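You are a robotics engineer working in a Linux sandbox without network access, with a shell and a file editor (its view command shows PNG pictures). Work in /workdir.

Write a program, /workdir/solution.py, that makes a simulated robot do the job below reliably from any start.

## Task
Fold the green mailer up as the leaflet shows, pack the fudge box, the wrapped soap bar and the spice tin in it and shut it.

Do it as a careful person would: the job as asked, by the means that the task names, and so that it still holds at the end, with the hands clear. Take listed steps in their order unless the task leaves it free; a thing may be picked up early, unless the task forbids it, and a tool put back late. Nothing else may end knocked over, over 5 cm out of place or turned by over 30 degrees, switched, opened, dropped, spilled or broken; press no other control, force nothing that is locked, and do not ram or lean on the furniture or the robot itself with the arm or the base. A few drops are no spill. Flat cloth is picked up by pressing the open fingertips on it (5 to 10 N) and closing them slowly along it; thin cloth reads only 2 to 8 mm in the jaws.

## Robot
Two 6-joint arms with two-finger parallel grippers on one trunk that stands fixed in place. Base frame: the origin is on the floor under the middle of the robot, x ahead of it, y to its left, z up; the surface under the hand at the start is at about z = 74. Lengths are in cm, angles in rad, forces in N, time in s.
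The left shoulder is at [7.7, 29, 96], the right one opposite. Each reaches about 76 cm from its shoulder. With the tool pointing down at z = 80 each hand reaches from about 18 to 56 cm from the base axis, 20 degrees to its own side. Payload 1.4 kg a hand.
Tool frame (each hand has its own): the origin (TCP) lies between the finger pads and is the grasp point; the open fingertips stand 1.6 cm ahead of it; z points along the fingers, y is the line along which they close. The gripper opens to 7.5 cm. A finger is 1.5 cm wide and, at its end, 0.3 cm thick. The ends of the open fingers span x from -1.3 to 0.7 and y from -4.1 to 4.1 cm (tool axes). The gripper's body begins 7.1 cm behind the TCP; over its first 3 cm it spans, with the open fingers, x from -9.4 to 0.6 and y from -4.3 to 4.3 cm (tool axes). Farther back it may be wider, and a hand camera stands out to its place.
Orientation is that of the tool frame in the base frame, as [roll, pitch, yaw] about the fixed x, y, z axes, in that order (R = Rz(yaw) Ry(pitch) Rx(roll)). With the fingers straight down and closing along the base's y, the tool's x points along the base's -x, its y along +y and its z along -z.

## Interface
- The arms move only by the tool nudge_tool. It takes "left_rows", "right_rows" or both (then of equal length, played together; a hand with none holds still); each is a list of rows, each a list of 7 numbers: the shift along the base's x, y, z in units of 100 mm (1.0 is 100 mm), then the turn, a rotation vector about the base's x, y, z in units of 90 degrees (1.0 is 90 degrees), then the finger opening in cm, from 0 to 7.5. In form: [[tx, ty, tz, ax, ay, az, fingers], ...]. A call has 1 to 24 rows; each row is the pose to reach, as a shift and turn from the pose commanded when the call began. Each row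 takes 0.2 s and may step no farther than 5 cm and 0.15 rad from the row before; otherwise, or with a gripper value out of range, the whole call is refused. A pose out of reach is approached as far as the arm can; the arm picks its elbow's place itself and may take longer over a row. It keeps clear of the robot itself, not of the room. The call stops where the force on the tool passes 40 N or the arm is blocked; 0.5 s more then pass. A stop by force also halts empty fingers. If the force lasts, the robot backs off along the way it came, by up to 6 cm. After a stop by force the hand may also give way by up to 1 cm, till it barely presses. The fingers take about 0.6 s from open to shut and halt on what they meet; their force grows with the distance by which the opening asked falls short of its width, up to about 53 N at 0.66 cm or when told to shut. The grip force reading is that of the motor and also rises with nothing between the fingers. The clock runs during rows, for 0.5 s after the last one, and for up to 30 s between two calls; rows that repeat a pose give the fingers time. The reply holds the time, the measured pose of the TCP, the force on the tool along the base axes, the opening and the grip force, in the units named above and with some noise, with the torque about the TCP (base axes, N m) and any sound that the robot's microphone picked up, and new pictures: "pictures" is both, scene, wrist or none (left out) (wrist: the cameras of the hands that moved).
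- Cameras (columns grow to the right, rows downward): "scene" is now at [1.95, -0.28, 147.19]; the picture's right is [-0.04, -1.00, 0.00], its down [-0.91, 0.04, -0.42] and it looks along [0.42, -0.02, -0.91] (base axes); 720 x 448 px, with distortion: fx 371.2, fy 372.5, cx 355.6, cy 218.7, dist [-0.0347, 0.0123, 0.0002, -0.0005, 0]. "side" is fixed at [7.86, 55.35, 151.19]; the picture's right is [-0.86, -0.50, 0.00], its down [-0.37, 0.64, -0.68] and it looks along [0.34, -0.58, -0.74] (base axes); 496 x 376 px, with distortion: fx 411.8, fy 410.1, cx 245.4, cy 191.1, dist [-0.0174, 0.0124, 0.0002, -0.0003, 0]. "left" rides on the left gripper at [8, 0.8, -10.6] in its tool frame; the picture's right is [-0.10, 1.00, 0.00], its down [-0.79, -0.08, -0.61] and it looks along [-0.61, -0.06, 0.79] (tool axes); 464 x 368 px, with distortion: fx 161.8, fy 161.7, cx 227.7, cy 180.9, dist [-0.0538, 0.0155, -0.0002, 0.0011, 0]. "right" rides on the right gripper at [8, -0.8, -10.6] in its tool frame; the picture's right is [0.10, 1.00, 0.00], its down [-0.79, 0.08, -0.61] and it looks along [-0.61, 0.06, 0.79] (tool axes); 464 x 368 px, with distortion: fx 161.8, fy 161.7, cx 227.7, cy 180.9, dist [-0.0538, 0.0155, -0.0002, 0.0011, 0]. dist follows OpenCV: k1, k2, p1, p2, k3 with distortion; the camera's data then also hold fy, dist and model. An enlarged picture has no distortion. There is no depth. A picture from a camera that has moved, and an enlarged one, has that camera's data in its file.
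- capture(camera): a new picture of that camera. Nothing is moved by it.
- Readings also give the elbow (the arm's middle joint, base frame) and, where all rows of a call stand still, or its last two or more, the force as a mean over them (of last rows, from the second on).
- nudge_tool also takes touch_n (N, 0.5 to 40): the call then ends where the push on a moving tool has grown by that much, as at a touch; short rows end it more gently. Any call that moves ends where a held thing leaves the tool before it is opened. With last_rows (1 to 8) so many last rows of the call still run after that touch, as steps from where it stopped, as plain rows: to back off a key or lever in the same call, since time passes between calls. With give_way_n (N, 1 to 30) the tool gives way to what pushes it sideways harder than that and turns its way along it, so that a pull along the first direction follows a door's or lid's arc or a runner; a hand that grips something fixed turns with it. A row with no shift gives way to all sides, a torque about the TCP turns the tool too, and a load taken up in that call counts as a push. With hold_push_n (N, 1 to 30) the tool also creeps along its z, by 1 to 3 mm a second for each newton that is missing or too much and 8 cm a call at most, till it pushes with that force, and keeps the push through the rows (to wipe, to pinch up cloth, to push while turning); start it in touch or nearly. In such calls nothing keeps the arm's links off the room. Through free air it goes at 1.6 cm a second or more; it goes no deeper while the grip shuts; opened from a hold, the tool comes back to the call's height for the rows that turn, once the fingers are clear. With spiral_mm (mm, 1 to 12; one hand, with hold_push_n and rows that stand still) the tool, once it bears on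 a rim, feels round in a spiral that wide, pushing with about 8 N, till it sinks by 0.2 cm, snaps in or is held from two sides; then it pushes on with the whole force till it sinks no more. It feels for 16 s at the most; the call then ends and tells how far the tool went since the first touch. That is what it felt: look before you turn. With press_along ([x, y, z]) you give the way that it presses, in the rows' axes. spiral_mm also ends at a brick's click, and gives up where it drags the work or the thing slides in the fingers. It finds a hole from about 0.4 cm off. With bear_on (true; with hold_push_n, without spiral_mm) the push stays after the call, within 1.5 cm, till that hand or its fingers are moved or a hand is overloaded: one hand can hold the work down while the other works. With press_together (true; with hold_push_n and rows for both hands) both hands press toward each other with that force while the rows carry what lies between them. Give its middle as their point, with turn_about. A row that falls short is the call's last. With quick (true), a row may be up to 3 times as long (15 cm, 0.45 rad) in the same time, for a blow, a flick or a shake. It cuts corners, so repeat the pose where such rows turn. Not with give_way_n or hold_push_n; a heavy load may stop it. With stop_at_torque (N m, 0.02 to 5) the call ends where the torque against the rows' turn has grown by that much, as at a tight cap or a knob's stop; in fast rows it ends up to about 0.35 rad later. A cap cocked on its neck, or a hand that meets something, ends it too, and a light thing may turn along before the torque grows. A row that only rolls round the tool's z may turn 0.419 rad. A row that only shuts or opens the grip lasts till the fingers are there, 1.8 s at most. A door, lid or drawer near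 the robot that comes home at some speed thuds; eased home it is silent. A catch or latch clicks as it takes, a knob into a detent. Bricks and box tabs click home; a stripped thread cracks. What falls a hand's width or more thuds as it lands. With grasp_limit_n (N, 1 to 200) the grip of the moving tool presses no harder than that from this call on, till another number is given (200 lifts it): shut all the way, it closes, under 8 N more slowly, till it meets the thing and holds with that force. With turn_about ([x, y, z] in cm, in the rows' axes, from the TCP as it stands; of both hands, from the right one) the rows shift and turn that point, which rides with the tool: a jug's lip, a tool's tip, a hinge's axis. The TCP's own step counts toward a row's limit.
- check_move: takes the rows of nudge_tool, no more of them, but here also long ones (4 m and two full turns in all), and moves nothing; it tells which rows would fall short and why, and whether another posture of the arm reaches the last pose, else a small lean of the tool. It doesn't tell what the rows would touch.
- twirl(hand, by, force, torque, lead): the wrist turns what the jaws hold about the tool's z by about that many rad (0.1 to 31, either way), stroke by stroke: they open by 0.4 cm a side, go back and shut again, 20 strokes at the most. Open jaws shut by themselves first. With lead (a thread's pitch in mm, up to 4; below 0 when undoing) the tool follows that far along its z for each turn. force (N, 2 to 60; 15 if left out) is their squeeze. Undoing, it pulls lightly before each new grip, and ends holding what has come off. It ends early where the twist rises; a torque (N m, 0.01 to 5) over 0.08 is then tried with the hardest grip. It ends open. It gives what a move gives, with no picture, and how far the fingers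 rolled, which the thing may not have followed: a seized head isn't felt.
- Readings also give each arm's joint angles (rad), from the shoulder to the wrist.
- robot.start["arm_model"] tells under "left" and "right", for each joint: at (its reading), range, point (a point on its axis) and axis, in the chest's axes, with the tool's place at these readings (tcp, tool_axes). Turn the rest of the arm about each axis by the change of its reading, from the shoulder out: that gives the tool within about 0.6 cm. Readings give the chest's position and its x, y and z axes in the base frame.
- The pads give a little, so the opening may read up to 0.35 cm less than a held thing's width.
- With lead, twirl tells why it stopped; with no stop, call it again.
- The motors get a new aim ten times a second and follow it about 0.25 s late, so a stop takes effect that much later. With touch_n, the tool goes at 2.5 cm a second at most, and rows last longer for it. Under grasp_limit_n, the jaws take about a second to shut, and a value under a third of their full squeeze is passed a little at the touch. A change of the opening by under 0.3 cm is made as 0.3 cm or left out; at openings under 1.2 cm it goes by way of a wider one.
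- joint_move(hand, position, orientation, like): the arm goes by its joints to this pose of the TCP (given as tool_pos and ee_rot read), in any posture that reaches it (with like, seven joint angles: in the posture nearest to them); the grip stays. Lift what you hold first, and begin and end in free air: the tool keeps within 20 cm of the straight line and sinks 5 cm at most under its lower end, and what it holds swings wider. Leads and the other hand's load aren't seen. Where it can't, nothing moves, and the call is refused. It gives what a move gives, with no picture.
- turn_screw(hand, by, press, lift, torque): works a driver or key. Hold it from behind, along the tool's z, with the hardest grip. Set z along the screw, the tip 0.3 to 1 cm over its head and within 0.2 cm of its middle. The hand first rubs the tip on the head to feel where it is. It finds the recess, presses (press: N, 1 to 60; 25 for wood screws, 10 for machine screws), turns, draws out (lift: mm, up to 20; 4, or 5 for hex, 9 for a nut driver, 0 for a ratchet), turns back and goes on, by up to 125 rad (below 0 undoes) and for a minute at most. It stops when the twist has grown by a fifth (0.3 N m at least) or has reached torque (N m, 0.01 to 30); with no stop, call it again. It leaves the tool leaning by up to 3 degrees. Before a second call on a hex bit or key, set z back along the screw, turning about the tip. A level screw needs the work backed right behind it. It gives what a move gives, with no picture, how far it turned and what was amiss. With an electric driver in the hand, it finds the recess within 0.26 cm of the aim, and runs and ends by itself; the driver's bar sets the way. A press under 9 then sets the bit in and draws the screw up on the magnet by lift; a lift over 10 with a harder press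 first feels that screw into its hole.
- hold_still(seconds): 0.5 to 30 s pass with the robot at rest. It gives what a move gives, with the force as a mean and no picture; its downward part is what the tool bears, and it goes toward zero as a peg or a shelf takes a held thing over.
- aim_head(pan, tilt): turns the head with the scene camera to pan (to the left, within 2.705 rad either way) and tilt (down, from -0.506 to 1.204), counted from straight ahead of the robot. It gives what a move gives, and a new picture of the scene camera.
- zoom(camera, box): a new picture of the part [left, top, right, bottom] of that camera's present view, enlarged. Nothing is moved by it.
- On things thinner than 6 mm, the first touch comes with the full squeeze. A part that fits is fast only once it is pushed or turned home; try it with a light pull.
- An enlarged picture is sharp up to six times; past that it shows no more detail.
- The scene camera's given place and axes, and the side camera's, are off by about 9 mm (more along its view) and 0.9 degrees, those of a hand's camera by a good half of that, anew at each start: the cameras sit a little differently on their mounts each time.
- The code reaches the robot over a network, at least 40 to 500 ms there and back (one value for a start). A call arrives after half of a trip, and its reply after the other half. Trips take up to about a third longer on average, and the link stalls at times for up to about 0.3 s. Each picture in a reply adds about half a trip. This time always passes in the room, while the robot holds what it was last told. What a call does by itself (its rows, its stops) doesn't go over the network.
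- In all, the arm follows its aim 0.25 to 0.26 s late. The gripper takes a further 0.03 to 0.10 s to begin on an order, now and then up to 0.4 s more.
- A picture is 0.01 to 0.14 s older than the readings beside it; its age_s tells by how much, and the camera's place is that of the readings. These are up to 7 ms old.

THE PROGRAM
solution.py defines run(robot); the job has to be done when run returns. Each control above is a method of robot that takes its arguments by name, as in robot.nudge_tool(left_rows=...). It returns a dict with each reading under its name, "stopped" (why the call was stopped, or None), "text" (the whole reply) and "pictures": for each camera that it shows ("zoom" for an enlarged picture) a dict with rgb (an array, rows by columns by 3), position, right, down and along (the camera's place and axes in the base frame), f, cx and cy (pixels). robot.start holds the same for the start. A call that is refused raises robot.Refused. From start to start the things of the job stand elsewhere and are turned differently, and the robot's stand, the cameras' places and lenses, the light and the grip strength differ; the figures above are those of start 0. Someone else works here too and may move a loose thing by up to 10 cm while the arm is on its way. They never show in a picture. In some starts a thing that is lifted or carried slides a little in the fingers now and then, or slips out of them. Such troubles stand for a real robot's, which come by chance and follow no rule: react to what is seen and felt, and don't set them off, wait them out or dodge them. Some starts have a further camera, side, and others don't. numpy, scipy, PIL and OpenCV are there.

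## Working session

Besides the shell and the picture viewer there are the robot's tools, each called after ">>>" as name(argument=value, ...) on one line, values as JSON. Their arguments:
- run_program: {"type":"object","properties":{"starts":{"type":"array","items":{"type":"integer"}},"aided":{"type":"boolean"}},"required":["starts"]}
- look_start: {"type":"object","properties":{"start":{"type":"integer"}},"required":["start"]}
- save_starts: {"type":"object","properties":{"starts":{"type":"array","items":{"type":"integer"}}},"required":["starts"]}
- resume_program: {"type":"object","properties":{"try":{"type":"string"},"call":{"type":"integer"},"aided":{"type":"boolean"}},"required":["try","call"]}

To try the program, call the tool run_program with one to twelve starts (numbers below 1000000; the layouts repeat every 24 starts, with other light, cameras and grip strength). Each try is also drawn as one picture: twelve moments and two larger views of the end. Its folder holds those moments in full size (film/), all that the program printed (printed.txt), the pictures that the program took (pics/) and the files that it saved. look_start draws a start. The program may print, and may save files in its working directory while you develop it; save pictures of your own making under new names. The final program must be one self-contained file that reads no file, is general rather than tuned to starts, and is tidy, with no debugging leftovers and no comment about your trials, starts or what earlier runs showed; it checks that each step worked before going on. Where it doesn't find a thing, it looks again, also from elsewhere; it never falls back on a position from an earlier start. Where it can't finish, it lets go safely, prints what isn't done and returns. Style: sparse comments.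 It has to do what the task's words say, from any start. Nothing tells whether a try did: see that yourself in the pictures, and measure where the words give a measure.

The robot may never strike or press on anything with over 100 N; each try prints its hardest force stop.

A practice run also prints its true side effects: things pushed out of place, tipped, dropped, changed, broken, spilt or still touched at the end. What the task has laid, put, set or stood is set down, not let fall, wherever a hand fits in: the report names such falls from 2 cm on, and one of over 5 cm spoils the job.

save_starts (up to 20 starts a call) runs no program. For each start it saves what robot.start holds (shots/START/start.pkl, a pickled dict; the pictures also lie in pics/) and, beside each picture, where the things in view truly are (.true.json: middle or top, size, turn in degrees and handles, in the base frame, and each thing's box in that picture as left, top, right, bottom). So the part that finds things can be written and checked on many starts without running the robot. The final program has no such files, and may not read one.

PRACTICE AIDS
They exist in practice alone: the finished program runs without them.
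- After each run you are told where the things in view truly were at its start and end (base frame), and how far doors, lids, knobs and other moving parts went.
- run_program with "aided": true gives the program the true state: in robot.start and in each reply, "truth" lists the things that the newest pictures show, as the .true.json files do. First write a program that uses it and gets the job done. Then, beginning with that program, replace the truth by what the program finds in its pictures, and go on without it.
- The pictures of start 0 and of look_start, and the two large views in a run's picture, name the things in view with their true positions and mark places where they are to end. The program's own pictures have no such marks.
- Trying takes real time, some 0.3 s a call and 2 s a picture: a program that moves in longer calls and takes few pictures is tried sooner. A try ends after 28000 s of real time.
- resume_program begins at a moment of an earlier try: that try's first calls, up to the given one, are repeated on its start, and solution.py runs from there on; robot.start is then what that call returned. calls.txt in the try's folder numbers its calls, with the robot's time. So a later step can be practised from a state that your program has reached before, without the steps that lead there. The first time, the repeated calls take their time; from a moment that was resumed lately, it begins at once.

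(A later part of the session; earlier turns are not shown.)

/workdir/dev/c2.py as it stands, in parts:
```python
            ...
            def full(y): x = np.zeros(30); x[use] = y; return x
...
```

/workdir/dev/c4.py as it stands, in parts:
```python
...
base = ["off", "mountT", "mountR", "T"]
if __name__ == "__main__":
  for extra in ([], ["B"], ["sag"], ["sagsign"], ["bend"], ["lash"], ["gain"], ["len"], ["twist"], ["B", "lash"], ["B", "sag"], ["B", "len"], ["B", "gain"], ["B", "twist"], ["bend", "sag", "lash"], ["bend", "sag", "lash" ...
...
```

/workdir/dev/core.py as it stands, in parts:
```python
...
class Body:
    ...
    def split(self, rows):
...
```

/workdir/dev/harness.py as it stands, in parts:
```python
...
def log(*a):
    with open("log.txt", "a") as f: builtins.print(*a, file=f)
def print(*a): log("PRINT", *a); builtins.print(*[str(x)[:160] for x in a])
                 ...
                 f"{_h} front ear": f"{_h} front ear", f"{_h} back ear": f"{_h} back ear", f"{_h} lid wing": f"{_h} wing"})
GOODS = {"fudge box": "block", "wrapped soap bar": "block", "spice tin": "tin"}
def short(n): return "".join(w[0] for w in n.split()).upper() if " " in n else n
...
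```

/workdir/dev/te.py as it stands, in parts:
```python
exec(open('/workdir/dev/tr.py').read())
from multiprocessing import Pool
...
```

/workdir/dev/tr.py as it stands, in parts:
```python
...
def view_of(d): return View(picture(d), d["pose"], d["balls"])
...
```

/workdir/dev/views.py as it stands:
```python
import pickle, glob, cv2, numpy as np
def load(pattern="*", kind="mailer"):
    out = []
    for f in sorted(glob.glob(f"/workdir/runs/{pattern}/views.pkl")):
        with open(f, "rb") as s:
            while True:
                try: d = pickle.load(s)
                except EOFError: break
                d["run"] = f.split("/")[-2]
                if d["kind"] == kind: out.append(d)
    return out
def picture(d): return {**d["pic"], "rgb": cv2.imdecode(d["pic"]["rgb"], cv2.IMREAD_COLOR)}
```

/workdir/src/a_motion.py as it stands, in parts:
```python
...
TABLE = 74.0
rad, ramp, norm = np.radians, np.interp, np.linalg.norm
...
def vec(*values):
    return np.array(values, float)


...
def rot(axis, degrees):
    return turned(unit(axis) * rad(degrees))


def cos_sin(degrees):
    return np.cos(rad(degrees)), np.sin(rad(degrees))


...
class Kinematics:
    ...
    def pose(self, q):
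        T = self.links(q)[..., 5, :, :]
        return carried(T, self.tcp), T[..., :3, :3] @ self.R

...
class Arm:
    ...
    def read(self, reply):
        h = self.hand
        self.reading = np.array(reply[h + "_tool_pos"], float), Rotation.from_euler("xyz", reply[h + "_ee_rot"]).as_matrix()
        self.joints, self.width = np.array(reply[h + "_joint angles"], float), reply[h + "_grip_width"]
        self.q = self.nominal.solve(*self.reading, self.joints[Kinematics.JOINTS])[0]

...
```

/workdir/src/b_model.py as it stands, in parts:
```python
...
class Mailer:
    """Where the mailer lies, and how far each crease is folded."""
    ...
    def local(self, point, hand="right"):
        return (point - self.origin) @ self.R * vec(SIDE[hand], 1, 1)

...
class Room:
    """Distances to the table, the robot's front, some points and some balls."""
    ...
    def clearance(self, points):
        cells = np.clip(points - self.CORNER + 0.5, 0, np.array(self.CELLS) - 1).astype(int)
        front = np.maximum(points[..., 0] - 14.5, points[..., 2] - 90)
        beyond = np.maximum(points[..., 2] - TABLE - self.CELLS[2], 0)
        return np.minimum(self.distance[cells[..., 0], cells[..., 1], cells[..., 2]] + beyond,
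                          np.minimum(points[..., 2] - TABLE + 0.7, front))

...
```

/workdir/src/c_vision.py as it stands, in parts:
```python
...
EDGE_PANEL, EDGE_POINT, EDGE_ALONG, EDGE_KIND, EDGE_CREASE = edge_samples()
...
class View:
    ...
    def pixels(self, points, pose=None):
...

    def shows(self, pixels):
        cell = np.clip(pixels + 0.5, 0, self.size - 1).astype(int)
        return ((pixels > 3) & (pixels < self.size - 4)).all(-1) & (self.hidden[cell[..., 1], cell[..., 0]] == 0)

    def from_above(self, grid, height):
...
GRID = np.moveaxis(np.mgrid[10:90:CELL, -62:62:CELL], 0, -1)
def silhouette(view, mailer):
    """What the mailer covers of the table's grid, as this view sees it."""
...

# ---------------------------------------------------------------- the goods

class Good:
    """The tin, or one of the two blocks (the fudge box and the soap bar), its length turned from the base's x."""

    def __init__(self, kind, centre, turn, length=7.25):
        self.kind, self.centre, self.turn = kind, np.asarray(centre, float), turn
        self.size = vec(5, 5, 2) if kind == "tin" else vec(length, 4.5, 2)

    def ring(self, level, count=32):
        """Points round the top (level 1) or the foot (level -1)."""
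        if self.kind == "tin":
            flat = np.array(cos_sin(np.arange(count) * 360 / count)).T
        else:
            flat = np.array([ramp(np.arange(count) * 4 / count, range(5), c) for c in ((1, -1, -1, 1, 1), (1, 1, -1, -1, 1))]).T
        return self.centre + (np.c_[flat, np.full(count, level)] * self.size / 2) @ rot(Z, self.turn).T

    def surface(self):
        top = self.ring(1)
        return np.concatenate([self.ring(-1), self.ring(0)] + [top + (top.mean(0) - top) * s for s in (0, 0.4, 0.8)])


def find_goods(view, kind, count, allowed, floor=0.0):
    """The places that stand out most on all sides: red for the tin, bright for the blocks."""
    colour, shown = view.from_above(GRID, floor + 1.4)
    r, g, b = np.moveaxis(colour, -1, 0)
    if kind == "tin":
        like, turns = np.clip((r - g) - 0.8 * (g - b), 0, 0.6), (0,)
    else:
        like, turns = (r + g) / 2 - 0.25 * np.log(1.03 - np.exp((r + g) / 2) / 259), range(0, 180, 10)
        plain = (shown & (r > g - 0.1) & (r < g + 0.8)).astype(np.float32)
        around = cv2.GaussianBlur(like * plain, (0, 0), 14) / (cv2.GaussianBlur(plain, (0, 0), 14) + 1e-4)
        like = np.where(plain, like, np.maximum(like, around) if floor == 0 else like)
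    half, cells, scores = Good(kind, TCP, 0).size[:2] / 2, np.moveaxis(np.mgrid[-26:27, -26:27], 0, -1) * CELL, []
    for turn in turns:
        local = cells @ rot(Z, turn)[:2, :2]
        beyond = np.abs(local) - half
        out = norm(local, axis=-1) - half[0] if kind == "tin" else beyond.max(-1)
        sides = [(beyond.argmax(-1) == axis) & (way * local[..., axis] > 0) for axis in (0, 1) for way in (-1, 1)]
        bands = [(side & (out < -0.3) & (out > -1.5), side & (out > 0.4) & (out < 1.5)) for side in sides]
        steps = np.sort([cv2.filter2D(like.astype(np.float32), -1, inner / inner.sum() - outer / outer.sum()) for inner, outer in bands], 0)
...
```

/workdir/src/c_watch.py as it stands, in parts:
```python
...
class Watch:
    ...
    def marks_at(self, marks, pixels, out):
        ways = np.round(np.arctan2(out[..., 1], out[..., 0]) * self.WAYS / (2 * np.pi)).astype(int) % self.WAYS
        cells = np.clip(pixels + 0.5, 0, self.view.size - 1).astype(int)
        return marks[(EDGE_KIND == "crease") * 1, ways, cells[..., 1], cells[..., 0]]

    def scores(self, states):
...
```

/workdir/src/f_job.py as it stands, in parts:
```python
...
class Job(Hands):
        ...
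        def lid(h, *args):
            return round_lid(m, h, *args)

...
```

View /workdir/pics/m.png

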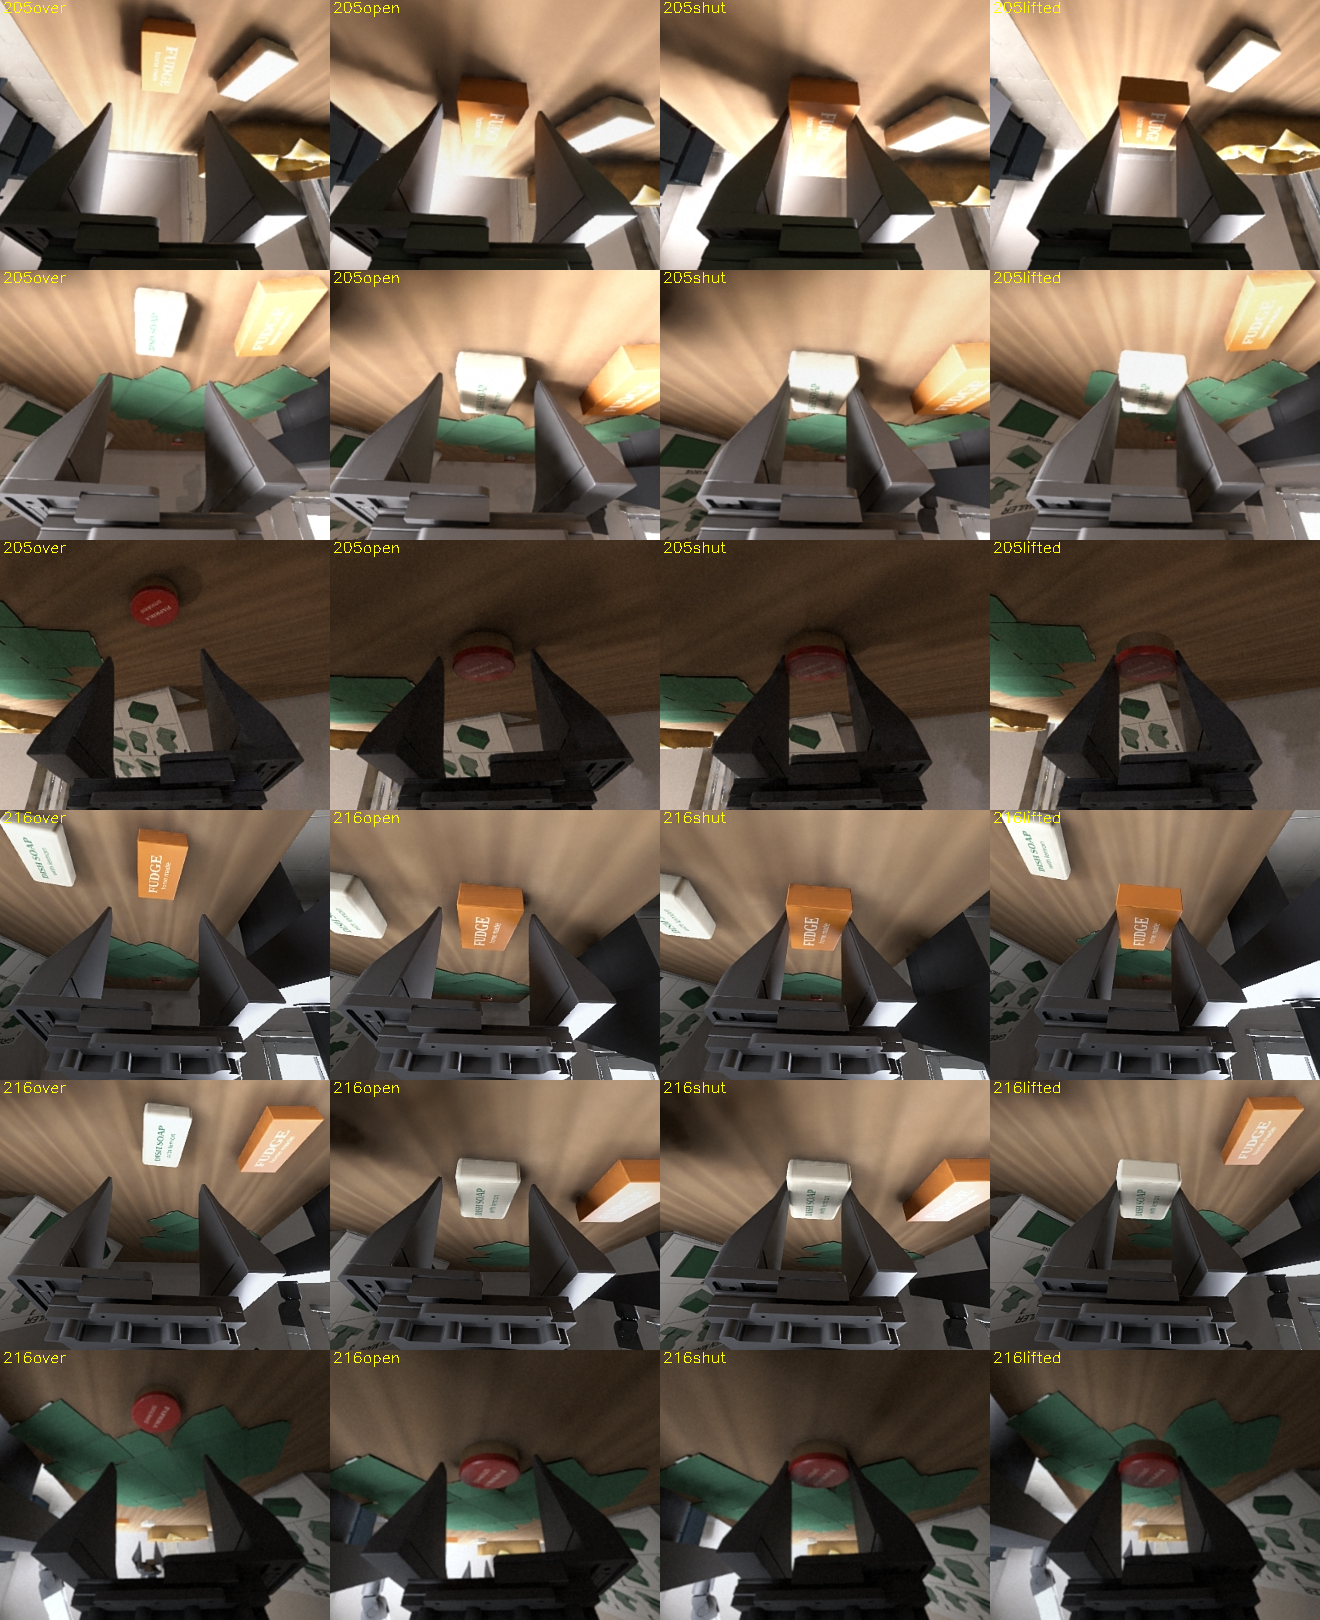

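```bash
cd /workdir && awk '/^== 16/{f=1} /^== 17/{f=0} f' runs/091_start3/log.txt | cut -c1-200 | head -40; ls runs/091_start3; for r in 204 210 205 216; do echo $r; grep -E "fudge\[|spice\[|soap\[" runs/098_start$r/log.txt | cut -c1-170 | sed -n 2,5p; done; grep -B3 -A3 "isn't between" runs/095_start30/log.txt | cut -c1-200
```

```text
== 16 pack ('tin', 0) call 650 t 1063
   tin [43.6 34.  75. ] turn 0 contrast 0.56 err [-0.1 -0.   0. ] 0
 [653] l[33.9  3.6  7.4] d[0.1 0.5 0.3] g7.5 | 
 [654] l[33.6  3.5  0.5] d[0.3 0.5 0.1] g7.5 | 
 [655] l[34.1  4.5  0.8] d[-0.1 -0.4 -0.1] g7.5 | 
 [656] l[33.9  4.   0.5] d[0.  0.1 0.1] g7.5 | 
 [658] l[33.9  4.   0.5] d[0.  0.1 0.1] g4.9 | 
 [659] l[33.9  4.1  6.3] d[ 0.  -0.   0.3] g4.9 | spice[-33.8   4.1   6.8]t0
  >>[660] heard: thud
  >>[660] stopped in row 16 (left hand): the held thing left the tool; the commanded pose is now the measured one
 [660] l[15.3 -2.  14.3] d[-0.  0.  0.] g3.7 | spice[-21.9   1.6   1. ]t0
PRINT pack was stopped: stopped in row 16 (left hand): the held thing left the tool; the commanded pose is now the measured one
 [661] l[15.4 -1.9 14.3] d[-0.1 -0.   0. ] g5.7 | 
 [662] l[17.6 -5.  21.4] d[0.  0.3 0.1] g5.7 | 
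LOOK[668] (39.5,0.1,-0) front=89 back=89 lid=-9 LO=90 LT=83 LI=96 LFE=90 LBE=90 LW=-3 RO=90 RT=75 RI=104 RFE=90? RBE=90 RW=5
== 16 pack ('tin', 0) call 668 t 1088
   tin [41.1 22.  75. ] turn 0 contrast 0.57 err [-0.1 -0.   0. ] 0
 [671] l[21.8  0.9  7.4] d[0.  0.7 0.2] g7.5 | 
 [672] l[21.8  0.9  0.3] d[0.  0.7 0.4] g7.5 | 
 [673] l[21.9  2.   0.7] d[-0.1 -0.4 -0. ] g7.5 | 
 [674] l[21.8  1.5  0.6] d[0.1 0.1 0.1] g7.5 | 
 [676] l[21.7  1.5  0.6] d[0.1 0.2 0.1] g4.9 | 
 [677] l[21.7  1.5  6.5] d[0.2 0.1 0.1] g4.9 | spice[-21.7   1.5   6.9]t0
 [678] l[ 0.6 -1.6  9.6] d[-0.8  0.4  0.2] g4.9 | spice[-0.6 -1.7 10. ]t10
 [679] l[-0.3 -1.3  9.8] d[0.1 0.  0.1] g4.9 | spice[ 0.1 -1.3 10.2]t11
 [680] l[-0.2  0.2  1.4] d[0.  0.  0.1] g4.9 | spice[0.2 0.1 1.7]t11
 [681] l[-0.3  0.5  1.4] d[ 0.1 -0.3  0.1] g5.7 | 
 [682] l[ 0.1 -1.   9.6] d[-0.2 -0.3  0.3] g5.7 | 
LOOK[686] (39.2,0.1,0) front=89 back=89 lid=-9 LO=90 LT=83 LI=97 LFE=90 LBE=90 LW=-3 RO=90 RT=75 RI=104 RFE=90 RBE=90 RW=5
calls.txt
ck1.pkl
ck11.pkl
ck11_407.pkl
ck11_479.pkl
ck12.pkl
ck13.pkl
ck14.pkl
ck15.pkl
ck16.pkl
ck16_668.pkl
ck17.pkl
ck18.pkl
ck19.pkl
ck2.pkl
ck20.pkl
ck2_130.pkl
ck3.pkl
ck4.pkl
ck5.pkl
ck6.pkl
ck7.pkl
ck8.pkl
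ck9.pkl
film
film.png
log.txt
pics
printed.txt
solution.py
views.pkl
204
 [58] r[36.2 17.1  0.4] d[-0.2  0.1  0.2] g7.5 | fudge[30.  13.4  1. ]t0
 [77] r[27.1 23.4  8. ] d[-0.1  0.2  0.6] g4.4 | soap[27.6 23.8  8.1]t1
 [79] r[27.3 23.2  0.8] d[-0.4  0.4  0.2] g4.5 | soap[27.7 23.6  1. ]t0
 [90] l[ 22.  -10.7   8.3] d[-0.3 -0.1  0.3] g4.9 | spice[-21.7 -10.8   8.7]t0
210
 [59] r[ 27.2 -18.9   0.5] d[0.3 0.5 0.1] g7.5 | fudge[ 31.6 -26.4   1. ]t0
 [78] r[35.6 -9.9  8.2] d[0.  0.3 0.4] g4.5 | soap[ 36.2 -10.1   8.7]t0
 [80] r[35.7 -9.8  0.7] d[-0.1  0.2  0.3] g4.5 | soap[36.3 -9.9  1.2]t1
 [91] l[24.9 17.4  8.4] d[-0.2 -0.1  0.2] g4.9 | spice[-24.8  17.3   8.8]t0
205
 [65] r[25.3 15.4  8.8] d[-0.1 -0.2 -0.2] g4.5 | fudge[25.8 15.7  9. ]t1
 [67] r[25.8 14.3  0.9] d[-0.6  0.9  0. ] g4.5 | fudge[26.3 14.5  1. ]t1
 [79] r[21.2 24.2  8.5] d[0.2 0.1 0.1] g4.5 | soap[20.8 24.1  8.7]t0
 [81] r[21.3 23.7  0.8] d[0.  0.5 0.2] g4.5 | soap[20.9 23.5  1. ]t1
216
 [65] r[ 30.8 -25.6   8.8] d[-0.4 -0.  -0.2] g4.5 | fudge[ 30.3 -24.9   9.2]t1
 [67] r[ 29.9 -26.3   0.7] d[0.5 0.7 0.2] g4.5 | fudge[ 29.6 -25.6   1.1]t1
 [78] r[ 39.1 -17.6   8.3] d[ 0.  -0.   0.3] g4.5 | soap[ 38.8 -16.9   8.8]t1
 [80] r[ 38.8 -17.7   0.7] d[0.3 0.1 0.3] g4.5 | soap[ 38.6 -17.1   1.3]t1
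 [393] r[32.7 -1.1  0.3] d[-0.1  0.7  0.3] g7.5 | 
 [394] r[32.7 -0.8  0.4] d[-0.   0.4  0.2] g7.5 | 
 [395] r[32.5  0.5  0.7] d[ 0.1 -1.  -0.1] g7.5 | 
PRINT pack was stopped: the good isn't between the fingers
 [396] r[32.4  1.2  0.9] d[ 0.1 -0.6 -0.1] g7.5 | 
 [397] r[29.6 -1.1  8. ] d[-0.1  0.2  0. ] g7.5 | 
LOOK[399] (40.8,-0.9,-0) s0.85 left right front=88 back=88
```

```bash
cd /workdir && cp -r src /tmp/src_095 && python3 - <<'EOF'
p='src/c_vision.py'; s=open(p).read()
i=s.index("# ---------------------------------------------------------------- the goods")
s=s[:i]+'''# ---------------------------------------------------------------- the goods
# They are of two kinds: the tin, and the blocks (the fudge box and the soap bar), which are of a size.

WIDTH, HEIGHT = {"tin": 5, "block": 4.5}, 2


def good_outline(kind):
    """Points round a good's top and then round its foot, from its middle, and their outward directions."""
    if kind == "tin":
        out = np.array(cos_sin(np.arange(40) * 9)).T
        ring = out * WIDTH[kind] / 2
    else:
        half = np.r_[np.c_[np.linspace(-3.2, 3.2, 12), [WIDTH[kind] / 2] * 12], np.c_[[3.6] * 8, np.linspace(-1.9, 1.9, 8)]]
        out = np.repeat([(0, 1), (1, 0), (0, -1), (-1, 0)], [12, 8, 12, 8], 0)
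        ring = np.r_[half, -half]
    return np.c_[np.r_[ring, ring], np.repeat([1, -1], 40) * HEIGHT / 2], np.c_[np.r_[out, out], np.zeros(80)]


class Good:
    def __init__(self, kind, centre, turn, support=1.0):
        self.kind, self.centre, self.turn, self.support = kind, np.asarray(centre, float), turn, support

    def surface(self):
        shrink = np.array([[(s, s, 1)] for s in (1, 0.6, 0.2)])
        return self.centre + (good_outline(self.kind)[0] * shrink).reshape(-1, 3) @ rot(Z, self.turn).T


class Outlines:
    """Holds the outlines of goods against the crisp edges of a picture; shadows and wood grain are softer."""
    WAYS = 12

    def __init__(self, view):
        self.view, logs = view, np.log(view.image + 8)
        logs -= cv2.GaussianBlur(logs, (0, 0), 3)
        dx, dy = (cv2.Sobel(logs, cv2.CV_32F, *order) / 8 for order in ((1, 0), (0, 1)))
        noise = 2.5 * cv2.medianBlur(np.uint8(np.minimum(norm(np.dstack([dx, dy]), axis=-1) * 2000, 255)), 41) / 2000 + 0.004
        ways = [map(float, cos_sin(180 * k / self.WAYS)) for k in range(self.WAYS)]
        strength = np.array([np.maximum(norm(dy * c - dx * s, axis=-1) - norm(dx * c + dy * s, axis=-1), 0) for c, s in ways]) / noise
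        self.marks = np.float32(strength ** 1.5 / (1 + strength ** 1.5))
        self.spread = np.array([cv2.GaussianBlur(cv2.dilate(mark, np.ones((5, 5))), (0, 0), 1) for mark in self.marks])
        self.red = np.clip(5 * (np.log(view.image + 4) @ vec(1, -1.8, 0.8)) - 1, 0, 1)

    def scores(self, kind, centres, axes, marks, samples=slice(None)):
        view, (local, out) = self.view, (part[samples] for part in good_outline(kind))
        points, out = centres[:, None] + local @ axes.swapaxes(-1, -2), out @ axes.swapaxes(-1, -2)
        at = view.pixels(points)
        way = view.pixels(points + 0.1 * np.cross(axes[..., None, :, 2], out)) - at
        ways = np.round(np.arctan2(way[..., 1], way[..., 0]) * self.WAYS / np.pi).astype(int) % self.WAYS
        column, row = np.moveaxis(np.clip(at + 0.5, 0, view.size - 1).astype(int), -1, 0)
        weight = np.where(local[:, 2] > 0, 1, 0.7 * (((view.pose[0] - points) * out).sum(-1) > 0))
        scores = np.average(np.where(view.shows(at), marks[ways, row, column], 0.2), -1, weight)
        face = centres[:, None] + (local[:len(local) // 2] * (0.7, 0.7, 0) + Z * HEIGHT / 2) @ axes.swapaxes(-1, -2)
        return scores

    def fitted(self, kind, centre, axes, slides, pivot):
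        """Shifts a good along two directions and turns it about a third, till it fits best."""
        for step, count, marks in ((0.3, 2, self.spread), (0.12, 2, self.marks), (0.05, 1, self.marks)):
            moves = np.mgrid[(slice(-count, count + 1),) * 3].reshape(3, -1).T * step
            moves = moves[(moves[:, 2] == 0) | (kind != "tin")]
            centres, turned_axes = centre + moves[:, :2] @ slides, Rotation.from_rotvec(moves[:, 2:] * pivot / 4).as_matrix() @ axes
            scores = self.scores(kind, centres, turned_axes, marks) - 0.002 * norm(moves, axis=1)
            centre, axes = centres[scores.argmax()], turned_axes[scores.argmax()]
        return centre, axes, scores.max()

    def find(self, kind, places, floor=0.0):
        """The best fits among these places, the very best first."""
        centres = np.c_[places, np.full(len(places), TABLE + floor + HEIGHT / 2)]
        centres = centres[self.view.shows(self.view.pixels(centres))]
        turns, goods = [0] if kind == "tin" else range(0, 180, 12), []
        scores = np.array([self.scores(kind, centres, rot(Z, turn), self.spread, slice(0, None, 2)) for turn in turns])
        while len(goods) < 8 and scores.max(initial=0) > 0.3:
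            k, i = np.unravel_index(scores.argmax(), scores.shape)
            centre, axes, support = self.fitted(kind, centres[i], rot(Z, turns[k]), np.array([X, Y]), Z)
            goods.append(Good(kind, centre, np.degrees(np.arctan2(axes[1, 0], axes[0, 0])), support))
            scores[:, norm(centres - centres[i], axis=1) < 1.6] = 0
        goods.sort(key=lambda good: -good.support)
        return [good for i, good in enumerate(goods) if all(norm(good.centre - other.centre) > 4.2 for other in goods[:i])]


'''
open(p,'w').write(s)
EOF
cat > dev/tg.py <<'EOF'
exec(open('/workdir/dev/tr.py').read())
GOODS = {"fudge box": "block", "wrapped soap bar": "block", "spice tin": "tin"}
def report(d, o, kind, places, floor=0):
    t0 = time.time(); found = o.find(kind, places, floor); out = []
    for g in found[:4]:
        e = [(norm(g.centre - p), n, (g.turn - t + 90) % 180 - 90) for n, (p, t) in d["goods"].items() if GOODS[n] == kind]
        e = min(e) if e else (99, "", 0)
        out.append(f"{e[1].split()[-2]}:{g.support:.2f}({e[0]:.1f},{e[2] * (kind != 'tin'):.0f})" if e[0] < 1.5 else f"X{g.support:.2f}@{g.centre[0]:.0f},{g.centre[1]:.0f}")
    return f"{kind} " + " ".join(out) + f" [{time.time() - t0:.1f}s]"
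if __name__ == "__main__":
  for d in load("098*", sys.argv[1]):
    v = view_of(d); o = Outlines(v); m = Mailer(d["m"])
    free = (GRID[..., 0] > d["edge"] + 1) & (GRID[..., 0] < 66) & (np.abs(GRID[..., 1]) < 56)
    free &= cv2.dilate(silhouette(v, m), np.ones((5, 5))) == 0
    if len(sys.argv) < 3: free &= Room(d["clutter"]).clearance(np.dstack([GRID, np.full(free.shape, TABLE + 0.)]) + Z * 0)[...] > -9
    places = GRID[::2, ::2][free[::2, ::2]]
    print(d["run"][-3:], *[report(d, o, kind, places) for kind in ("block", "tin")])
EOF
OMP_NUM_THREADS=1 python3 dev/tg.py half
```

```text
204 block fudge:0.70(0.2,0) soap:0.56(0.2,0) X0.40@30,-7 X0.36@30,-16 [0.6s] tin X0.34@30,-5 X0.29@42,-34 X0.26@52,-29 X0.25@30,-14 [0.1s]
204 block X0.34@30,4 X0.33@30,9 X0.26@48,25 X0.22@48,31 [0.5s] tin spice:0.50(0.1,0) X0.24@30,8 X0.20@47,25 [0.0s]
205 block fudge:0.70(0.1,0) soap:0.53(0.2,0) X0.39@53,-51 X0.34@60,-52 [0.5s] tin X0.30@32,-36 X0.29@42,-37 X0.25@54,-50 X0.22@51,-56 [0.0s]
205 block X0.25@36,11 X0.20@41,24 X0.18@46,12 [0.8s] tin spice:0.44(0.2,0) X0.14@35,11 X0.12@46,12 [0.1s]
210 block fudge:0.70(0.1,0) soap:0.49(0.2,-1) X0.41@25,-7 X0.33@58,-55 [0.6s] tin X0.31@35,-39 X0.30@25,-9 X0.27@46,-42 X0.22@60,-55 [0.1s]
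210 block X0.43@25,7 X0.37@30,16 X0.34@25,53 X0.26@46,23 [0.7s] tin spice:0.59(0.1,-0) X0.33@25,5 X0.31@26,14 X0.21@24,54 [0.1s]
216 block fudge:0.69(0.2,-0) soap:0.64(0.3,-1) X0.35@52,-45 X0.30@50,-51 [0.8s] tin X0.31@42,-32 X0.29@30,-32 X0.23@53,-45 X0.21@53,-52 [0.1s]
216 block X0.26@22,30 X0.23@30,27 X0.21@36,29 [0.5s] tin spice:0.47(0.1,-0) X0.17@31,27 X0.15@22,30 [0.0s]
221 block fudge:0.69(0.2,1) soap:0.51(0.2,2) X0.28@44,-23 [0.5s] tin X0.30@41,-40 X0.30@53,-40 X0.20@57,-56 X0.20@44,-23 [0.0s]
221 block X0.34@31,54 X0.29@32,11 X0.27@30,3 X0.27@38,19 [0.5s] tin spice:0.42(0.1,0) X0.25@29,54 X0.23@30,1 X0.18@33,10 [0.0s]
225 block fudge:0.76(0.1,1) soap:0.60(0.3,-1) X0.44@23,-44 [0.6s] tin X0.35@42,-36 X0.31@56,-38 X0.23@36,-16 X0.21@25,-31 [0.1s]
225 block X0.36@25,34 X0.32@25,3 X0.30@38,19 X0.27@30,6 [0.6s] tin spice:0.49(0.3,0) X0.23@24,31 X0.21@38,18 X0.17@25,2 [0.1s]
230 block fudge:0.70(0.1,-1) soap:0.61(0.3,0) X0.36@47,-45 X0.31@59,-54 [0.5s] tin X0.30@60,-55 X0.30@37,-35 X0.29@24,-31 X0.24@49,-45 [0.0s]
230 block X0.28@33,13 X0.24@34,33 X0.20@46,5 X0.19@43,15 [0.8s] tin spice:0.57(0.2,0) X0.20@32,12 X0.17@45,13 X0.16@41,15 [0.1s]
236 block fudge:0.68(0.1,-0) soap:0.55(0.2,-0) X0.35@59,-50 X0.32@57,-56 [0.5s] tin X0.30@38,-37 X0.27@57,-55 X0.27@47,-34 X0.22@60,-50 [0.1s]
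236 block X0.39@25,3 X0.33@26,12 X0.22@43,23 [0.6s] tin spice:0.43(0.1,-0) X0.33@25,2 X0.24@25,11 X0.18@37,10 [0.1s]
```

```bash
cd /workdir && python3 - <<'EOF'
p='src/c_vision.py'; s=open(p).read()
old=s[s.index("def good_outline(kind):"):s.index("class Good:")]
new='''def good_outline(kind):
    """Points along the four sides of a good's top and of its foot, from its middle, and their outward directions."""
    quarters, along = np.arange(4)[:, None] * 90, np.linspace(-0.88, 0.88, 8)
    out = np.dstack(cos_sin(quarters + 45 * along * (kind == "tin")))
    if kind == "tin":
        ring = out * WIDTH[kind] / 2
    else:
        ring = (out + out[..., ::-1] * along[:, None]) * (3.6, WIDTH[kind] / 2)
    return (np.array([np.dstack([ring, np.full((4, 8), z / 2)]) for z in (HEIGHT, -HEIGHT)]),
            np.array([np.dstack([out, np.zeros((4, 8))])] * 2))


'''
s=s.replace(old,new)
s=s.replace('''        shrink = np.array([[(s, s, 1)] for s in (1, 0.6, 0.2)])
        return self.centre + (good_outline(self.kind)[0] * shrink).reshape(-1, 3) @ rot(Z, self.turn).T
''','''        points = np.array([good_outline(self.kind)[0] * (s, s, 1) for s in (1, 0.6, 0.2)])
        return self.centre + points.reshape(-1, 3) @ rot(Z, self.turn).T
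''')
old=s[s.index("    def scores(self, kind, centres, axes, marks"):s.index("    def fitted(self, kind, centre, axes, slides")]
new='''    def scores(self, kind, centres, axes, marks, every=1):
        """A good must show an edge on each of its sides, and the tin is helped by its red lid."""
        view, (local, out) = self.view, (part[:, :, every // 2::every] for part in good_outline(kind))
        turn = axes.swapaxes(-1, -2)[..., None, None, :, :]
        points, way, out = centres[:, None, None, None] + local @ turn, np.cross(Z, out) @ turn, out @ turn
        at = view.pixels(points)
        way = view.pixels(points + 0.1 * way) - at
        ways = np.round(np.arctan2(way[..., 1], way[..., 0]) * self.WAYS / np.pi).astype(int) % self.WAYS
        seen = (local[..., 2] > 0) | (((view.pose[0] - points) * out).sum(-1) > 0)
        found = np.where(view.shows(at), marks[(ways, *view.cells(at))], 0.25) * seen
        sides = found.max(1).mean(-1)
        red = self.red[view.cells(0.6 * at[:, 0] + 0.4 * at[:, 0].mean((1, 2), keepdims=True))].mean((1, 2))
        return 0.5 * (found.sum((1, 2, 3)) / seen.sum((1, 2, 3)) + sides.min(1)) + 0.25 * (red if kind == "tin" else -red)

'''
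s=s.replace(old,new)
s=s.replace("self.spread, slice(0, None, 2))","self.spread, 2)")
s=s.replace("scores.max(initial=0) > 0.3:","scores.max(initial=0) > 0.25:")
s=s.replace('''    def shows(self, pixels):
        cell = np.clip(pixels + 0.5, 0, self.size - 1).astype(int)
        return ((pixels > 3) & (pixels < self.size - 4)).all(-1) & (self.hidden[cell[..., 1], cell[..., 0]] == 0)
''','''    def cells(self, pixels):
        return tuple(np.moveaxis(np.clip(pixels + 0.5, 0, self.size - 1).astype(int), -1, 0)[::-1])

    def shows(self, pixels):
        return ((pixels > 3) & (pixels < self.size - 4)).all(-1) & (self.hidden[self.cells(pixels)] == 0)
''')
open(p,'w').write(s)
p='src/c_watch.py'; s=open(p).read()
s=s.replace('''        cells = np.clip(pixels + 0.5, 0, self.view.size - 1).astype(int)
        return marks[(EDGE_KIND == "crease") * 1, ways, cells[..., 1], cells[..., 0]]
''','''        return marks[((EDGE_KIND == "crease") * 1, ways, *self.view.cells(pixels))]
''')
open(p,'w').write(s)
EOF
OMP_NUM_THREADS=1 python3 dev/tg.py half; OMP_NUM_THREADS=1 python3 dev/tg.py wide
```

```text
204 block fudge:0.60(0.2,0) soap:0.49(0.1,-2) X0.23@30,-7 X0.20@59,-46 [0.6s] tin X0.28@30,-5 X0.26@62,-51 X0.21@60,-45 X0.18@43,-37 [0.1s]
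204 block X0.25@62,17 X0.18@29,40 X0.16@32,11 X0.15@59,27 [0.5s] tin spice:0.72(0.1,0) X0.20@47,25 [0.0s]
205 block fudge:0.62(0.3,-1) soap:0.49(0.2,-1) X0.29@60,-52 X0.23@38,-37 [0.5s] tin X0.24@43,-37 X0.19@51,-56 X0.17@32,-36 X0.16@53,-51 [0.0s]
205 block X0.16@36,12 X0.12@45,15 X0.10@25,10 X0.08@56,47 [0.8s] tin spice:0.69(0.3,0) [0.1s]
210 block fudge:0.63(0.2,-0) soap:0.42(0.3,-4) X0.32@31,-38 X0.22@25,-7 [0.5s] tin X0.23@48,-56 X0.20@35,-38 X0.16@53,-55 X0.15@46,-43 [0.1s]
210 block X0.23@25,7 X0.19@30,16 X0.19@38,13 X0.18@26,54 [0.6s] tin spice:0.85(0.1,-0) X0.25@25,5 [0.1s]
216 block soap:0.64(0.3,-1) fudge:0.54(0.2,-0) X0.20@59,-52 X0.19@52,-52 [0.8s] tin X0.28@42,-34 X0.23@31,-30 X0.22@54,-52 X0.19@49,-46 [0.1s]
216 block X0.20@60,11 X0.17@22,32 X0.16@55,2 X0.14@30,28 [0.5s] tin spice:0.70(0.1,-0) [0.0s]
221 block fudge:0.51(0.2,1) soap:0.38(0.3,-0) X0.15@45,-24 X0.14@57,-49 [0.5s] tin X0.17@40,-39 X0.17@53,-41 X0.15@60,-55 X0.12@44,-22 [0.0s]
221 block X0.21@31,54 X0.16@32,11 X0.15@39,20 X0.12@30,44 [0.6s] tin spice:0.63(0.1,0) [0.1s]
225 block soap:0.59(0.3,-0) fudge:0.56(0.3,1) X0.24@36,-17 X0.21@58,-46 [0.7s] tin X0.24@56,-40 X0.24@43,-38 X0.14@59,-54 X0.14@26,-31 [0.1s]
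225 block X0.23@31,1 X0.20@24,18 X0.20@25,31 X0.17@38,20 [0.6s] tin spice:0.66(0.3,0) X0.17@25,33 X0.14@38,19 [0.1s]
230 block fudge:0.51(0.1,-2) soap:0.49(0.2,2) X0.22@47,-50 X0.18@53,-48 [0.6s] tin X0.26@23,-35 X0.25@46,-51 X0.23@37,-35 X0.23@35,-31 [0.0s]
230 block X0.20@20,5 X0.16@33,13 X0.13@39,29 X0.12@44,14 [0.7s] tin spice:0.84(0.2,0) X0.14@32,12 [0.1s]
236 block fudge:0.63(0.1,0) soap:0.51(0.2,1) X0.20@58,-55 X0.14@47,-29 [0.5s] tin X0.20@54,-51 X0.19@57,-56 X0.18@48,-33 X0.17@38,-40 [0.0s]
236 block X0.23@25,2 X0.20@26,12 X0.19@36,11 X0.16@46,17 [0.6s] tin spice:0.67(0.1,-0) X0.27@25,2 [0.1s]
204 block fudge:0.37(0.1,1) soap:0.32(0.1,-3) X0.26@39,-33 X0.25@63,-50 [1.3s] tin spice:0.71(0.1,0) X0.28@63,-51 X0.24@40,-31 [0.1s]
205 block soap:0.47(0.2,2) fudge:0.40(0.2,2) X0.18@62,-54 [1.6s] tin spice:0.67(0.3,0) X0.21@52,-56 [0.1s]
210 block X0.46@32,-38 X0.32@43,-42 X0.22@25,8 [1.5s] tin spice:0.75(0.3,-0) X0.16@42,-42 X0.15@32,-39 [0.1s]
216 block soap:0.61(0.2,1) fudge:0.58(0.1,-0) X0.16@53,-46 X0.16@52,-51 [1.5s] tin spice:0.62(0.2,-0) X0.25@42,-33 X0.14@31,-31 X0.14@51,-51 [0.1s]
221 block fudge:0.52(0.1,0) soap:0.46(0.2,-1) [1.2s] tin spice:0.51(0.5,0) X0.22@41,-42 X0.19@53,-42 [0.1s]
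225 block fudge:0.49(0.3,2) soap:0.42(0.2,2) X0.17@65,-51 X0.17@26,35 [1.5s] tin spice:0.69(0.1,0) X0.23@42,-36 [0.1s]
230 block soap:0.56(0.2,0) fudge:0.38(0.1,-2) X0.27@66,-53 X0.20@60,-51 [1.5s] tin spice:0.59(0.4,0) X0.31@37,-35 X0.25@47,-51 X0.16@34,-30 [0.1s]
236 block fudge:0.41(0.1,0) soap:0.37(0.2,1) X0.17@60,-56 [1.4s] tin spice:0.69(0.4,-0) X0.32@57,-55 [0.1s]
```

```bash
cd /workdir && python3 - <<'EOF'
p='src/c_vision.py'; s=open(p).read()
i=s.index("# ---------------------------------------------------------------- the goods")
s=s[:i]+'''# ---------------------------------------------------------------- the goods
# They are of two kinds: the tin, and the blocks (the fudge box and the soap bar), which are nearly of a size.

HEIGHT, HALF_SIZES = 2, {"tin": [(2.5, 2.5)], "block": [(3.75, 2.25), (3.42, 2.2)]}


def good_outline(half):
    """Points along the four sides of a good's top and of its foot, from its middle, and their outward directions."""
    along, circular = np.linspace(-0.88, 0.88, 8), half[0] == half[1]
    out = np.dstack(cos_sin(np.arange(4)[:, None] * 90 + 45 * along * circular))
    ring = (out if circular else out + out[..., ::-1] * along[:, None]) * half
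    return (np.array([np.dstack([ring, np.full((4, 8), z / 2)]) for z in (HEIGHT, -HEIGHT)]),
            np.array([np.dstack([out, np.zeros((4, 8))])] * 2))


class Good:
    def __init__(self, kind, half, centre, axes, support=1.0):
        self.kind, self.half, self.centre, self.axes, self.support = kind, half, centre, axes, support

    def surface(self):
        points = np.array([good_outline(self.half)[0] * (s, s, 1) for s in (1, 0.6, 0.2)])
        return self.centre + points.reshape(-1, 3) @ self.axes.T

    def overlaps(self, other):
        return norm((self.surface() - other.centre)[:, :2], axis=1).min() < 1.9


class Outlines:
    """Holds the outlines of goods against the crisp edges of a picture; shadows and wood grain are softer."""
    WAYS = 12

    def __init__(self, view):
        self.view, logs = view, np.log(view.image + 8)
        self.red = np.clip(5 * (logs @ vec(1, -1.8, 0.8)) - 1, 0, 1)
        logs -= cv2.GaussianBlur(logs, (0, 0), 3)
        dx, dy = (cv2.Sobel(logs, cv2.CV_32F, *order) / 8 for order in ((1, 0), (0, 1)))
        grain = cv2.medianBlur(np.uint8(np.minimum(norm(np.dstack([dx, dy]), axis=-1) * 2000, 255)), 41) / 2000
        ways = [map(float, cos_sin(180 * k / self.WAYS)) for k in range(self.WAYS)]
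        across = np.array([norm(dy * c - dx * s, axis=-1) - norm(dx * c + dy * s, axis=-1) for c, s in ways])
        strength = (np.maximum(across, 0) / (2.5 * grain + 0.004)) ** 1.5
        self.marks = np.float32(strength / (1 + strength))
        self.spread = np.array([cv2.GaussianBlur(cv2.dilate(mark, np.ones((5, 5))), (0, 0), 1) for mark in self.marks])

    def scores(self, half, centres, axes, marks, every=1):
        """A good must show an edge on each of its sides, and the tin is helped by its red lid."""
        view, (local, out) = self.view, (part[:, :, every // 2::every] for part in good_outline(half))
        turn = axes.swapaxes(-1, -2)[..., None, None, :, :]
        points, way, out = centres[:, None, None, None] + local @ turn, np.cross(Z, out) @ turn, out @ turn
        at = view.pixels(points)
        way = view.pixels(points + 0.1 * way) - at
        ways = np.round(np.arctan2(way[..., 1], way[..., 0]) * self.WAYS / np.pi).astype(int) % self.WAYS
        seen = (local[..., 2] > 0) | (((view.pose[0] - points) * out).sum(-1) > 0)
        found = np.where(view.shows(at), marks[(ways, *view.cells(at))], 0.25) * seen
        red = self.red[view.cells(0.6 * at[:, 0] + 0.4 * at[:, 0].mean((1, 2), keepdims=True))].mean((1, 2))
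        return ((found.sum((1, 2, 3)) / seen.sum((1, 2, 3)) + found.max(1).mean(-1).min(1)) / 2
                + red * (0.25 if half[0] == half[1] else -0.25))

    def fitted(self, good, slides, pivot, reach=2):
        """Shifts a good along two directions and turns it about a third, till it fits best."""
        centre, axes = good.centre, good.axes
        for step, count, marks in ((0.3, reach, self.spread), (0.12, 2, self.marks), (0.05, 1, self.marks)):
            moves = np.mgrid[(slice(-count, count + 1),) * 3].reshape(3, -1).T * step
            centres, turns = centre + moves[:, :2] @ slides, Rotation.from_rotvec(moves[:, 2:] * pivot / 4).as_matrix() @ axes
            scores = self.scores(good.half, centres, turns, marks) - 0.01 * (moves ** 2).sum(1)
            centre, axes = centres[scores.argmax()], turns[scores.argmax()]
        return Good(good.kind, good.half, centre, axes, scores.max())

    def find(self, kind, places, floor=0.0, least=0.36):
        """What fits well among these places, the best first."""
        centres = np.c_[places, np.full(len(places), TABLE + floor + HEIGHT / 2)]
        centres, halves = centres[self.view.shows(self.view.pixels(centres))], HALF_SIZES[kind]
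        turns, fits, goods = [rot(Z, turn) for turn in range(0, 1 if kind == "tin" else 180, 12)], [], []
        scores = np.array([self.scores(np.mean(halves, 0), centres, axes, self.spread, 2) for axes in turns])
        while len(fits) < 24 and scores.max(initial=0) > least:
            k, i = np.unravel_index(scores.argmax(), scores.shape)
            fits += [self.fitted(Good(kind, half, centres[i], turns[k]), np.array([X, Y]), Z) for half in halves]
            scores[:, norm(centres - centres[i], axis=1) < 1.6] = 0
        for good in sorted(fits, key=lambda good: -good.support):
            if good.support > least and not any(good.overlaps(other) for other in goods):
                goods.append(good)
        return goods


'''
open(p,'w').write(s)
s=open('dev/tg.py').read()
s=s.replace("o.find(kind, places, floor)","o.find(kind, places, floor, 0.2)").replace("(g.turn - t + 90)","(np.degrees(np.arctan2(g.axes[1, 0], g.axes[0, 0])) - t + 90)")
s=s.replace('''f"{e[1].split()[-2]}:''','''f"{e[1].split()[-2]}{g.half[0]:.1f}:''')
open('dev/tg.py','w').write(s)
EOF
OMP_NUM_THREADS=1 python3 dev/tg.py half; OMP_NUM_THREADS=1 python3 dev/tg.py wide
```

```text
204 block fudge3.8:0.76(0.1,-0) soap3.4:0.71(0.1,1) X0.25@30,-7 X0.21@59,-46 [0.6s] tin X0.29@30,-5 X0.26@62,-51 X0.24@42,-34 X0.22@60,-45 [0.1s]
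204 block X0.25@62,18 X0.23@62,26 [0.5s] tin spice2.5:0.72(0.1,0) X0.22@47,25 X0.21@62,16 [0.1s]
205 block fudge3.8:0.78(0.1,0) soap3.4:0.70(0.1,-1) X0.29@60,-52 X0.23@53,-52 [0.5s] tin X0.24@43,-37 X0.22@32,-40 X0.21@59,-52 X0.21@51,-56 [0.1s]
205 block  [0.8s] tin spice2.5:0.72(0.2,0) X0.21@62,52 [0.2s]
210 block fudge3.8:0.73(0.1,-0) soap3.4:0.55(0.3,-1) X0.28@31,-38 X0.25@48,-55 [0.6s] tin X0.24@35,-41 X0.21@63,-15 [0.1s]
210 block X0.26@25,7 X0.20@30,16 [0.7s] tin spice2.5:0.87(0.1,-0) X0.31@25,6 [0.2s]
216 block fudge3.8:0.76(0.1,-0) soap3.4:0.72(0.3,-0) X0.28@59,-46 X0.22@52,-45 [0.8s] tin X0.31@42,-34 X0.27@31,-30 X0.23@60,-55 X0.22@54,-52 [0.2s]
216 block X0.20@60,12 [0.5s] tin spice2.5:0.72(0.1,-0) [0.1s]
221 block fudge3.8:0.75(0.0,1) soap3.4:0.58(0.1,-1) [0.5s] tin X0.20@40,-40 [0.1s]
221 block X0.21@30,53 [0.6s] tin spice2.5:0.65(0.1,0) X0.22@30,-0 [0.1s]
225 block fudge3.8:0.82(0.1,1) soap3.4:0.72(0.2,0) X0.22@36,-17 X0.22@59,-51 [0.7s] tin X0.30@42,-36 X0.28@55,-40 X0.25@63,-56 X0.21@62,-40 [0.2s]
225 block X0.24@31,1 X0.24@22,39 X0.22@22,28 [0.7s] tin spice2.5:0.73(0.2,-0) [0.2s]
230 block fudge3.8:0.77(0.0,-0) soap3.4:0.70(0.1,0) X0.28@61,-55 X0.26@47,-50 [0.6s] tin X0.27@23,-35 X0.27@59,-55 X0.27@37,-35 X0.26@46,-51 [0.1s]
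230 block  [0.8s] tin spice2.5:0.83(0.2,0) [0.2s]
236 block fudge3.8:0.77(0.0,-1) soap3.4:0.65(0.0,-1) X0.23@58,-55 [0.6s] tin X0.22@48,-33 X0.20@57,-55 X0.20@38,-40 [0.1s]
236 block X0.21@25,1 [0.7s] tin spice2.5:0.69(0.1,-0) X0.31@25,2 [0.1s]
204 block fudge3.8:0.40(0.2,1) soap3.4:0.35(0.1,-3) X0.34@63,-50 X0.27@38,-33 [1.2s] tin spice2.5:0.72(0.1,0) X0.30@63,-50 X0.27@40,-31 X0.21@52,-30 [0.2s]
205 block soap3.4:0.47(0.2,1) fudge3.8:0.46(0.3,1) X0.24@38,-36 X0.20@62,-54 [1.5s] tin spice2.5:0.68(0.3,0) X0.23@52,-56 X0.20@32,-36 [0.2s]
210 block X0.44@32,-39 X0.36@43,-42 X0.26@25,8 [1.5s] tin spice2.5:0.75(0.2,-0) X0.22@25,6 X0.22@31,-41 X0.21@35,-39 [0.2s]
216 block soap3.4:0.69(0.1,-2) fudge3.8:0.61(0.1,1) [1.5s] tin spice2.5:0.67(0.1,-0) X0.29@42,-33 [0.2s]
221 block fudge3.8:0.54(0.1,-0) soap3.4:0.53(0.2,-1) [1.3s] tin spice2.5:0.51(0.5,0) X0.26@41,-41 X0.21@53,-42 [0.2s]
225 block fudge3.8:0.52(0.3,1) soap3.4:0.48(0.2,-0) [1.7s] tin spice2.5:0.73(0.1,0) X0.29@41,-34 X0.20@25,34 [0.2s]
230 block soap3.4:0.59(0.2,-1) fudge3.8:0.41(0.1,-1) X0.30@66,-52 X0.27@47,-50 [1.6s] tin spice2.5:0.60(0.3,0) X0.33@47,-51 X0.33@37,-34 X0.27@66,-53 [0.2s]
236 block fudge3.8:0.42(0.1,-0) soap3.4:0.41(0.1,2) X0.33@34,-37 X0.24@58,-55 [1.3s] tin spice2.5:0.71(0.4,-0) X0.31@57,-55 [0.2s]
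```

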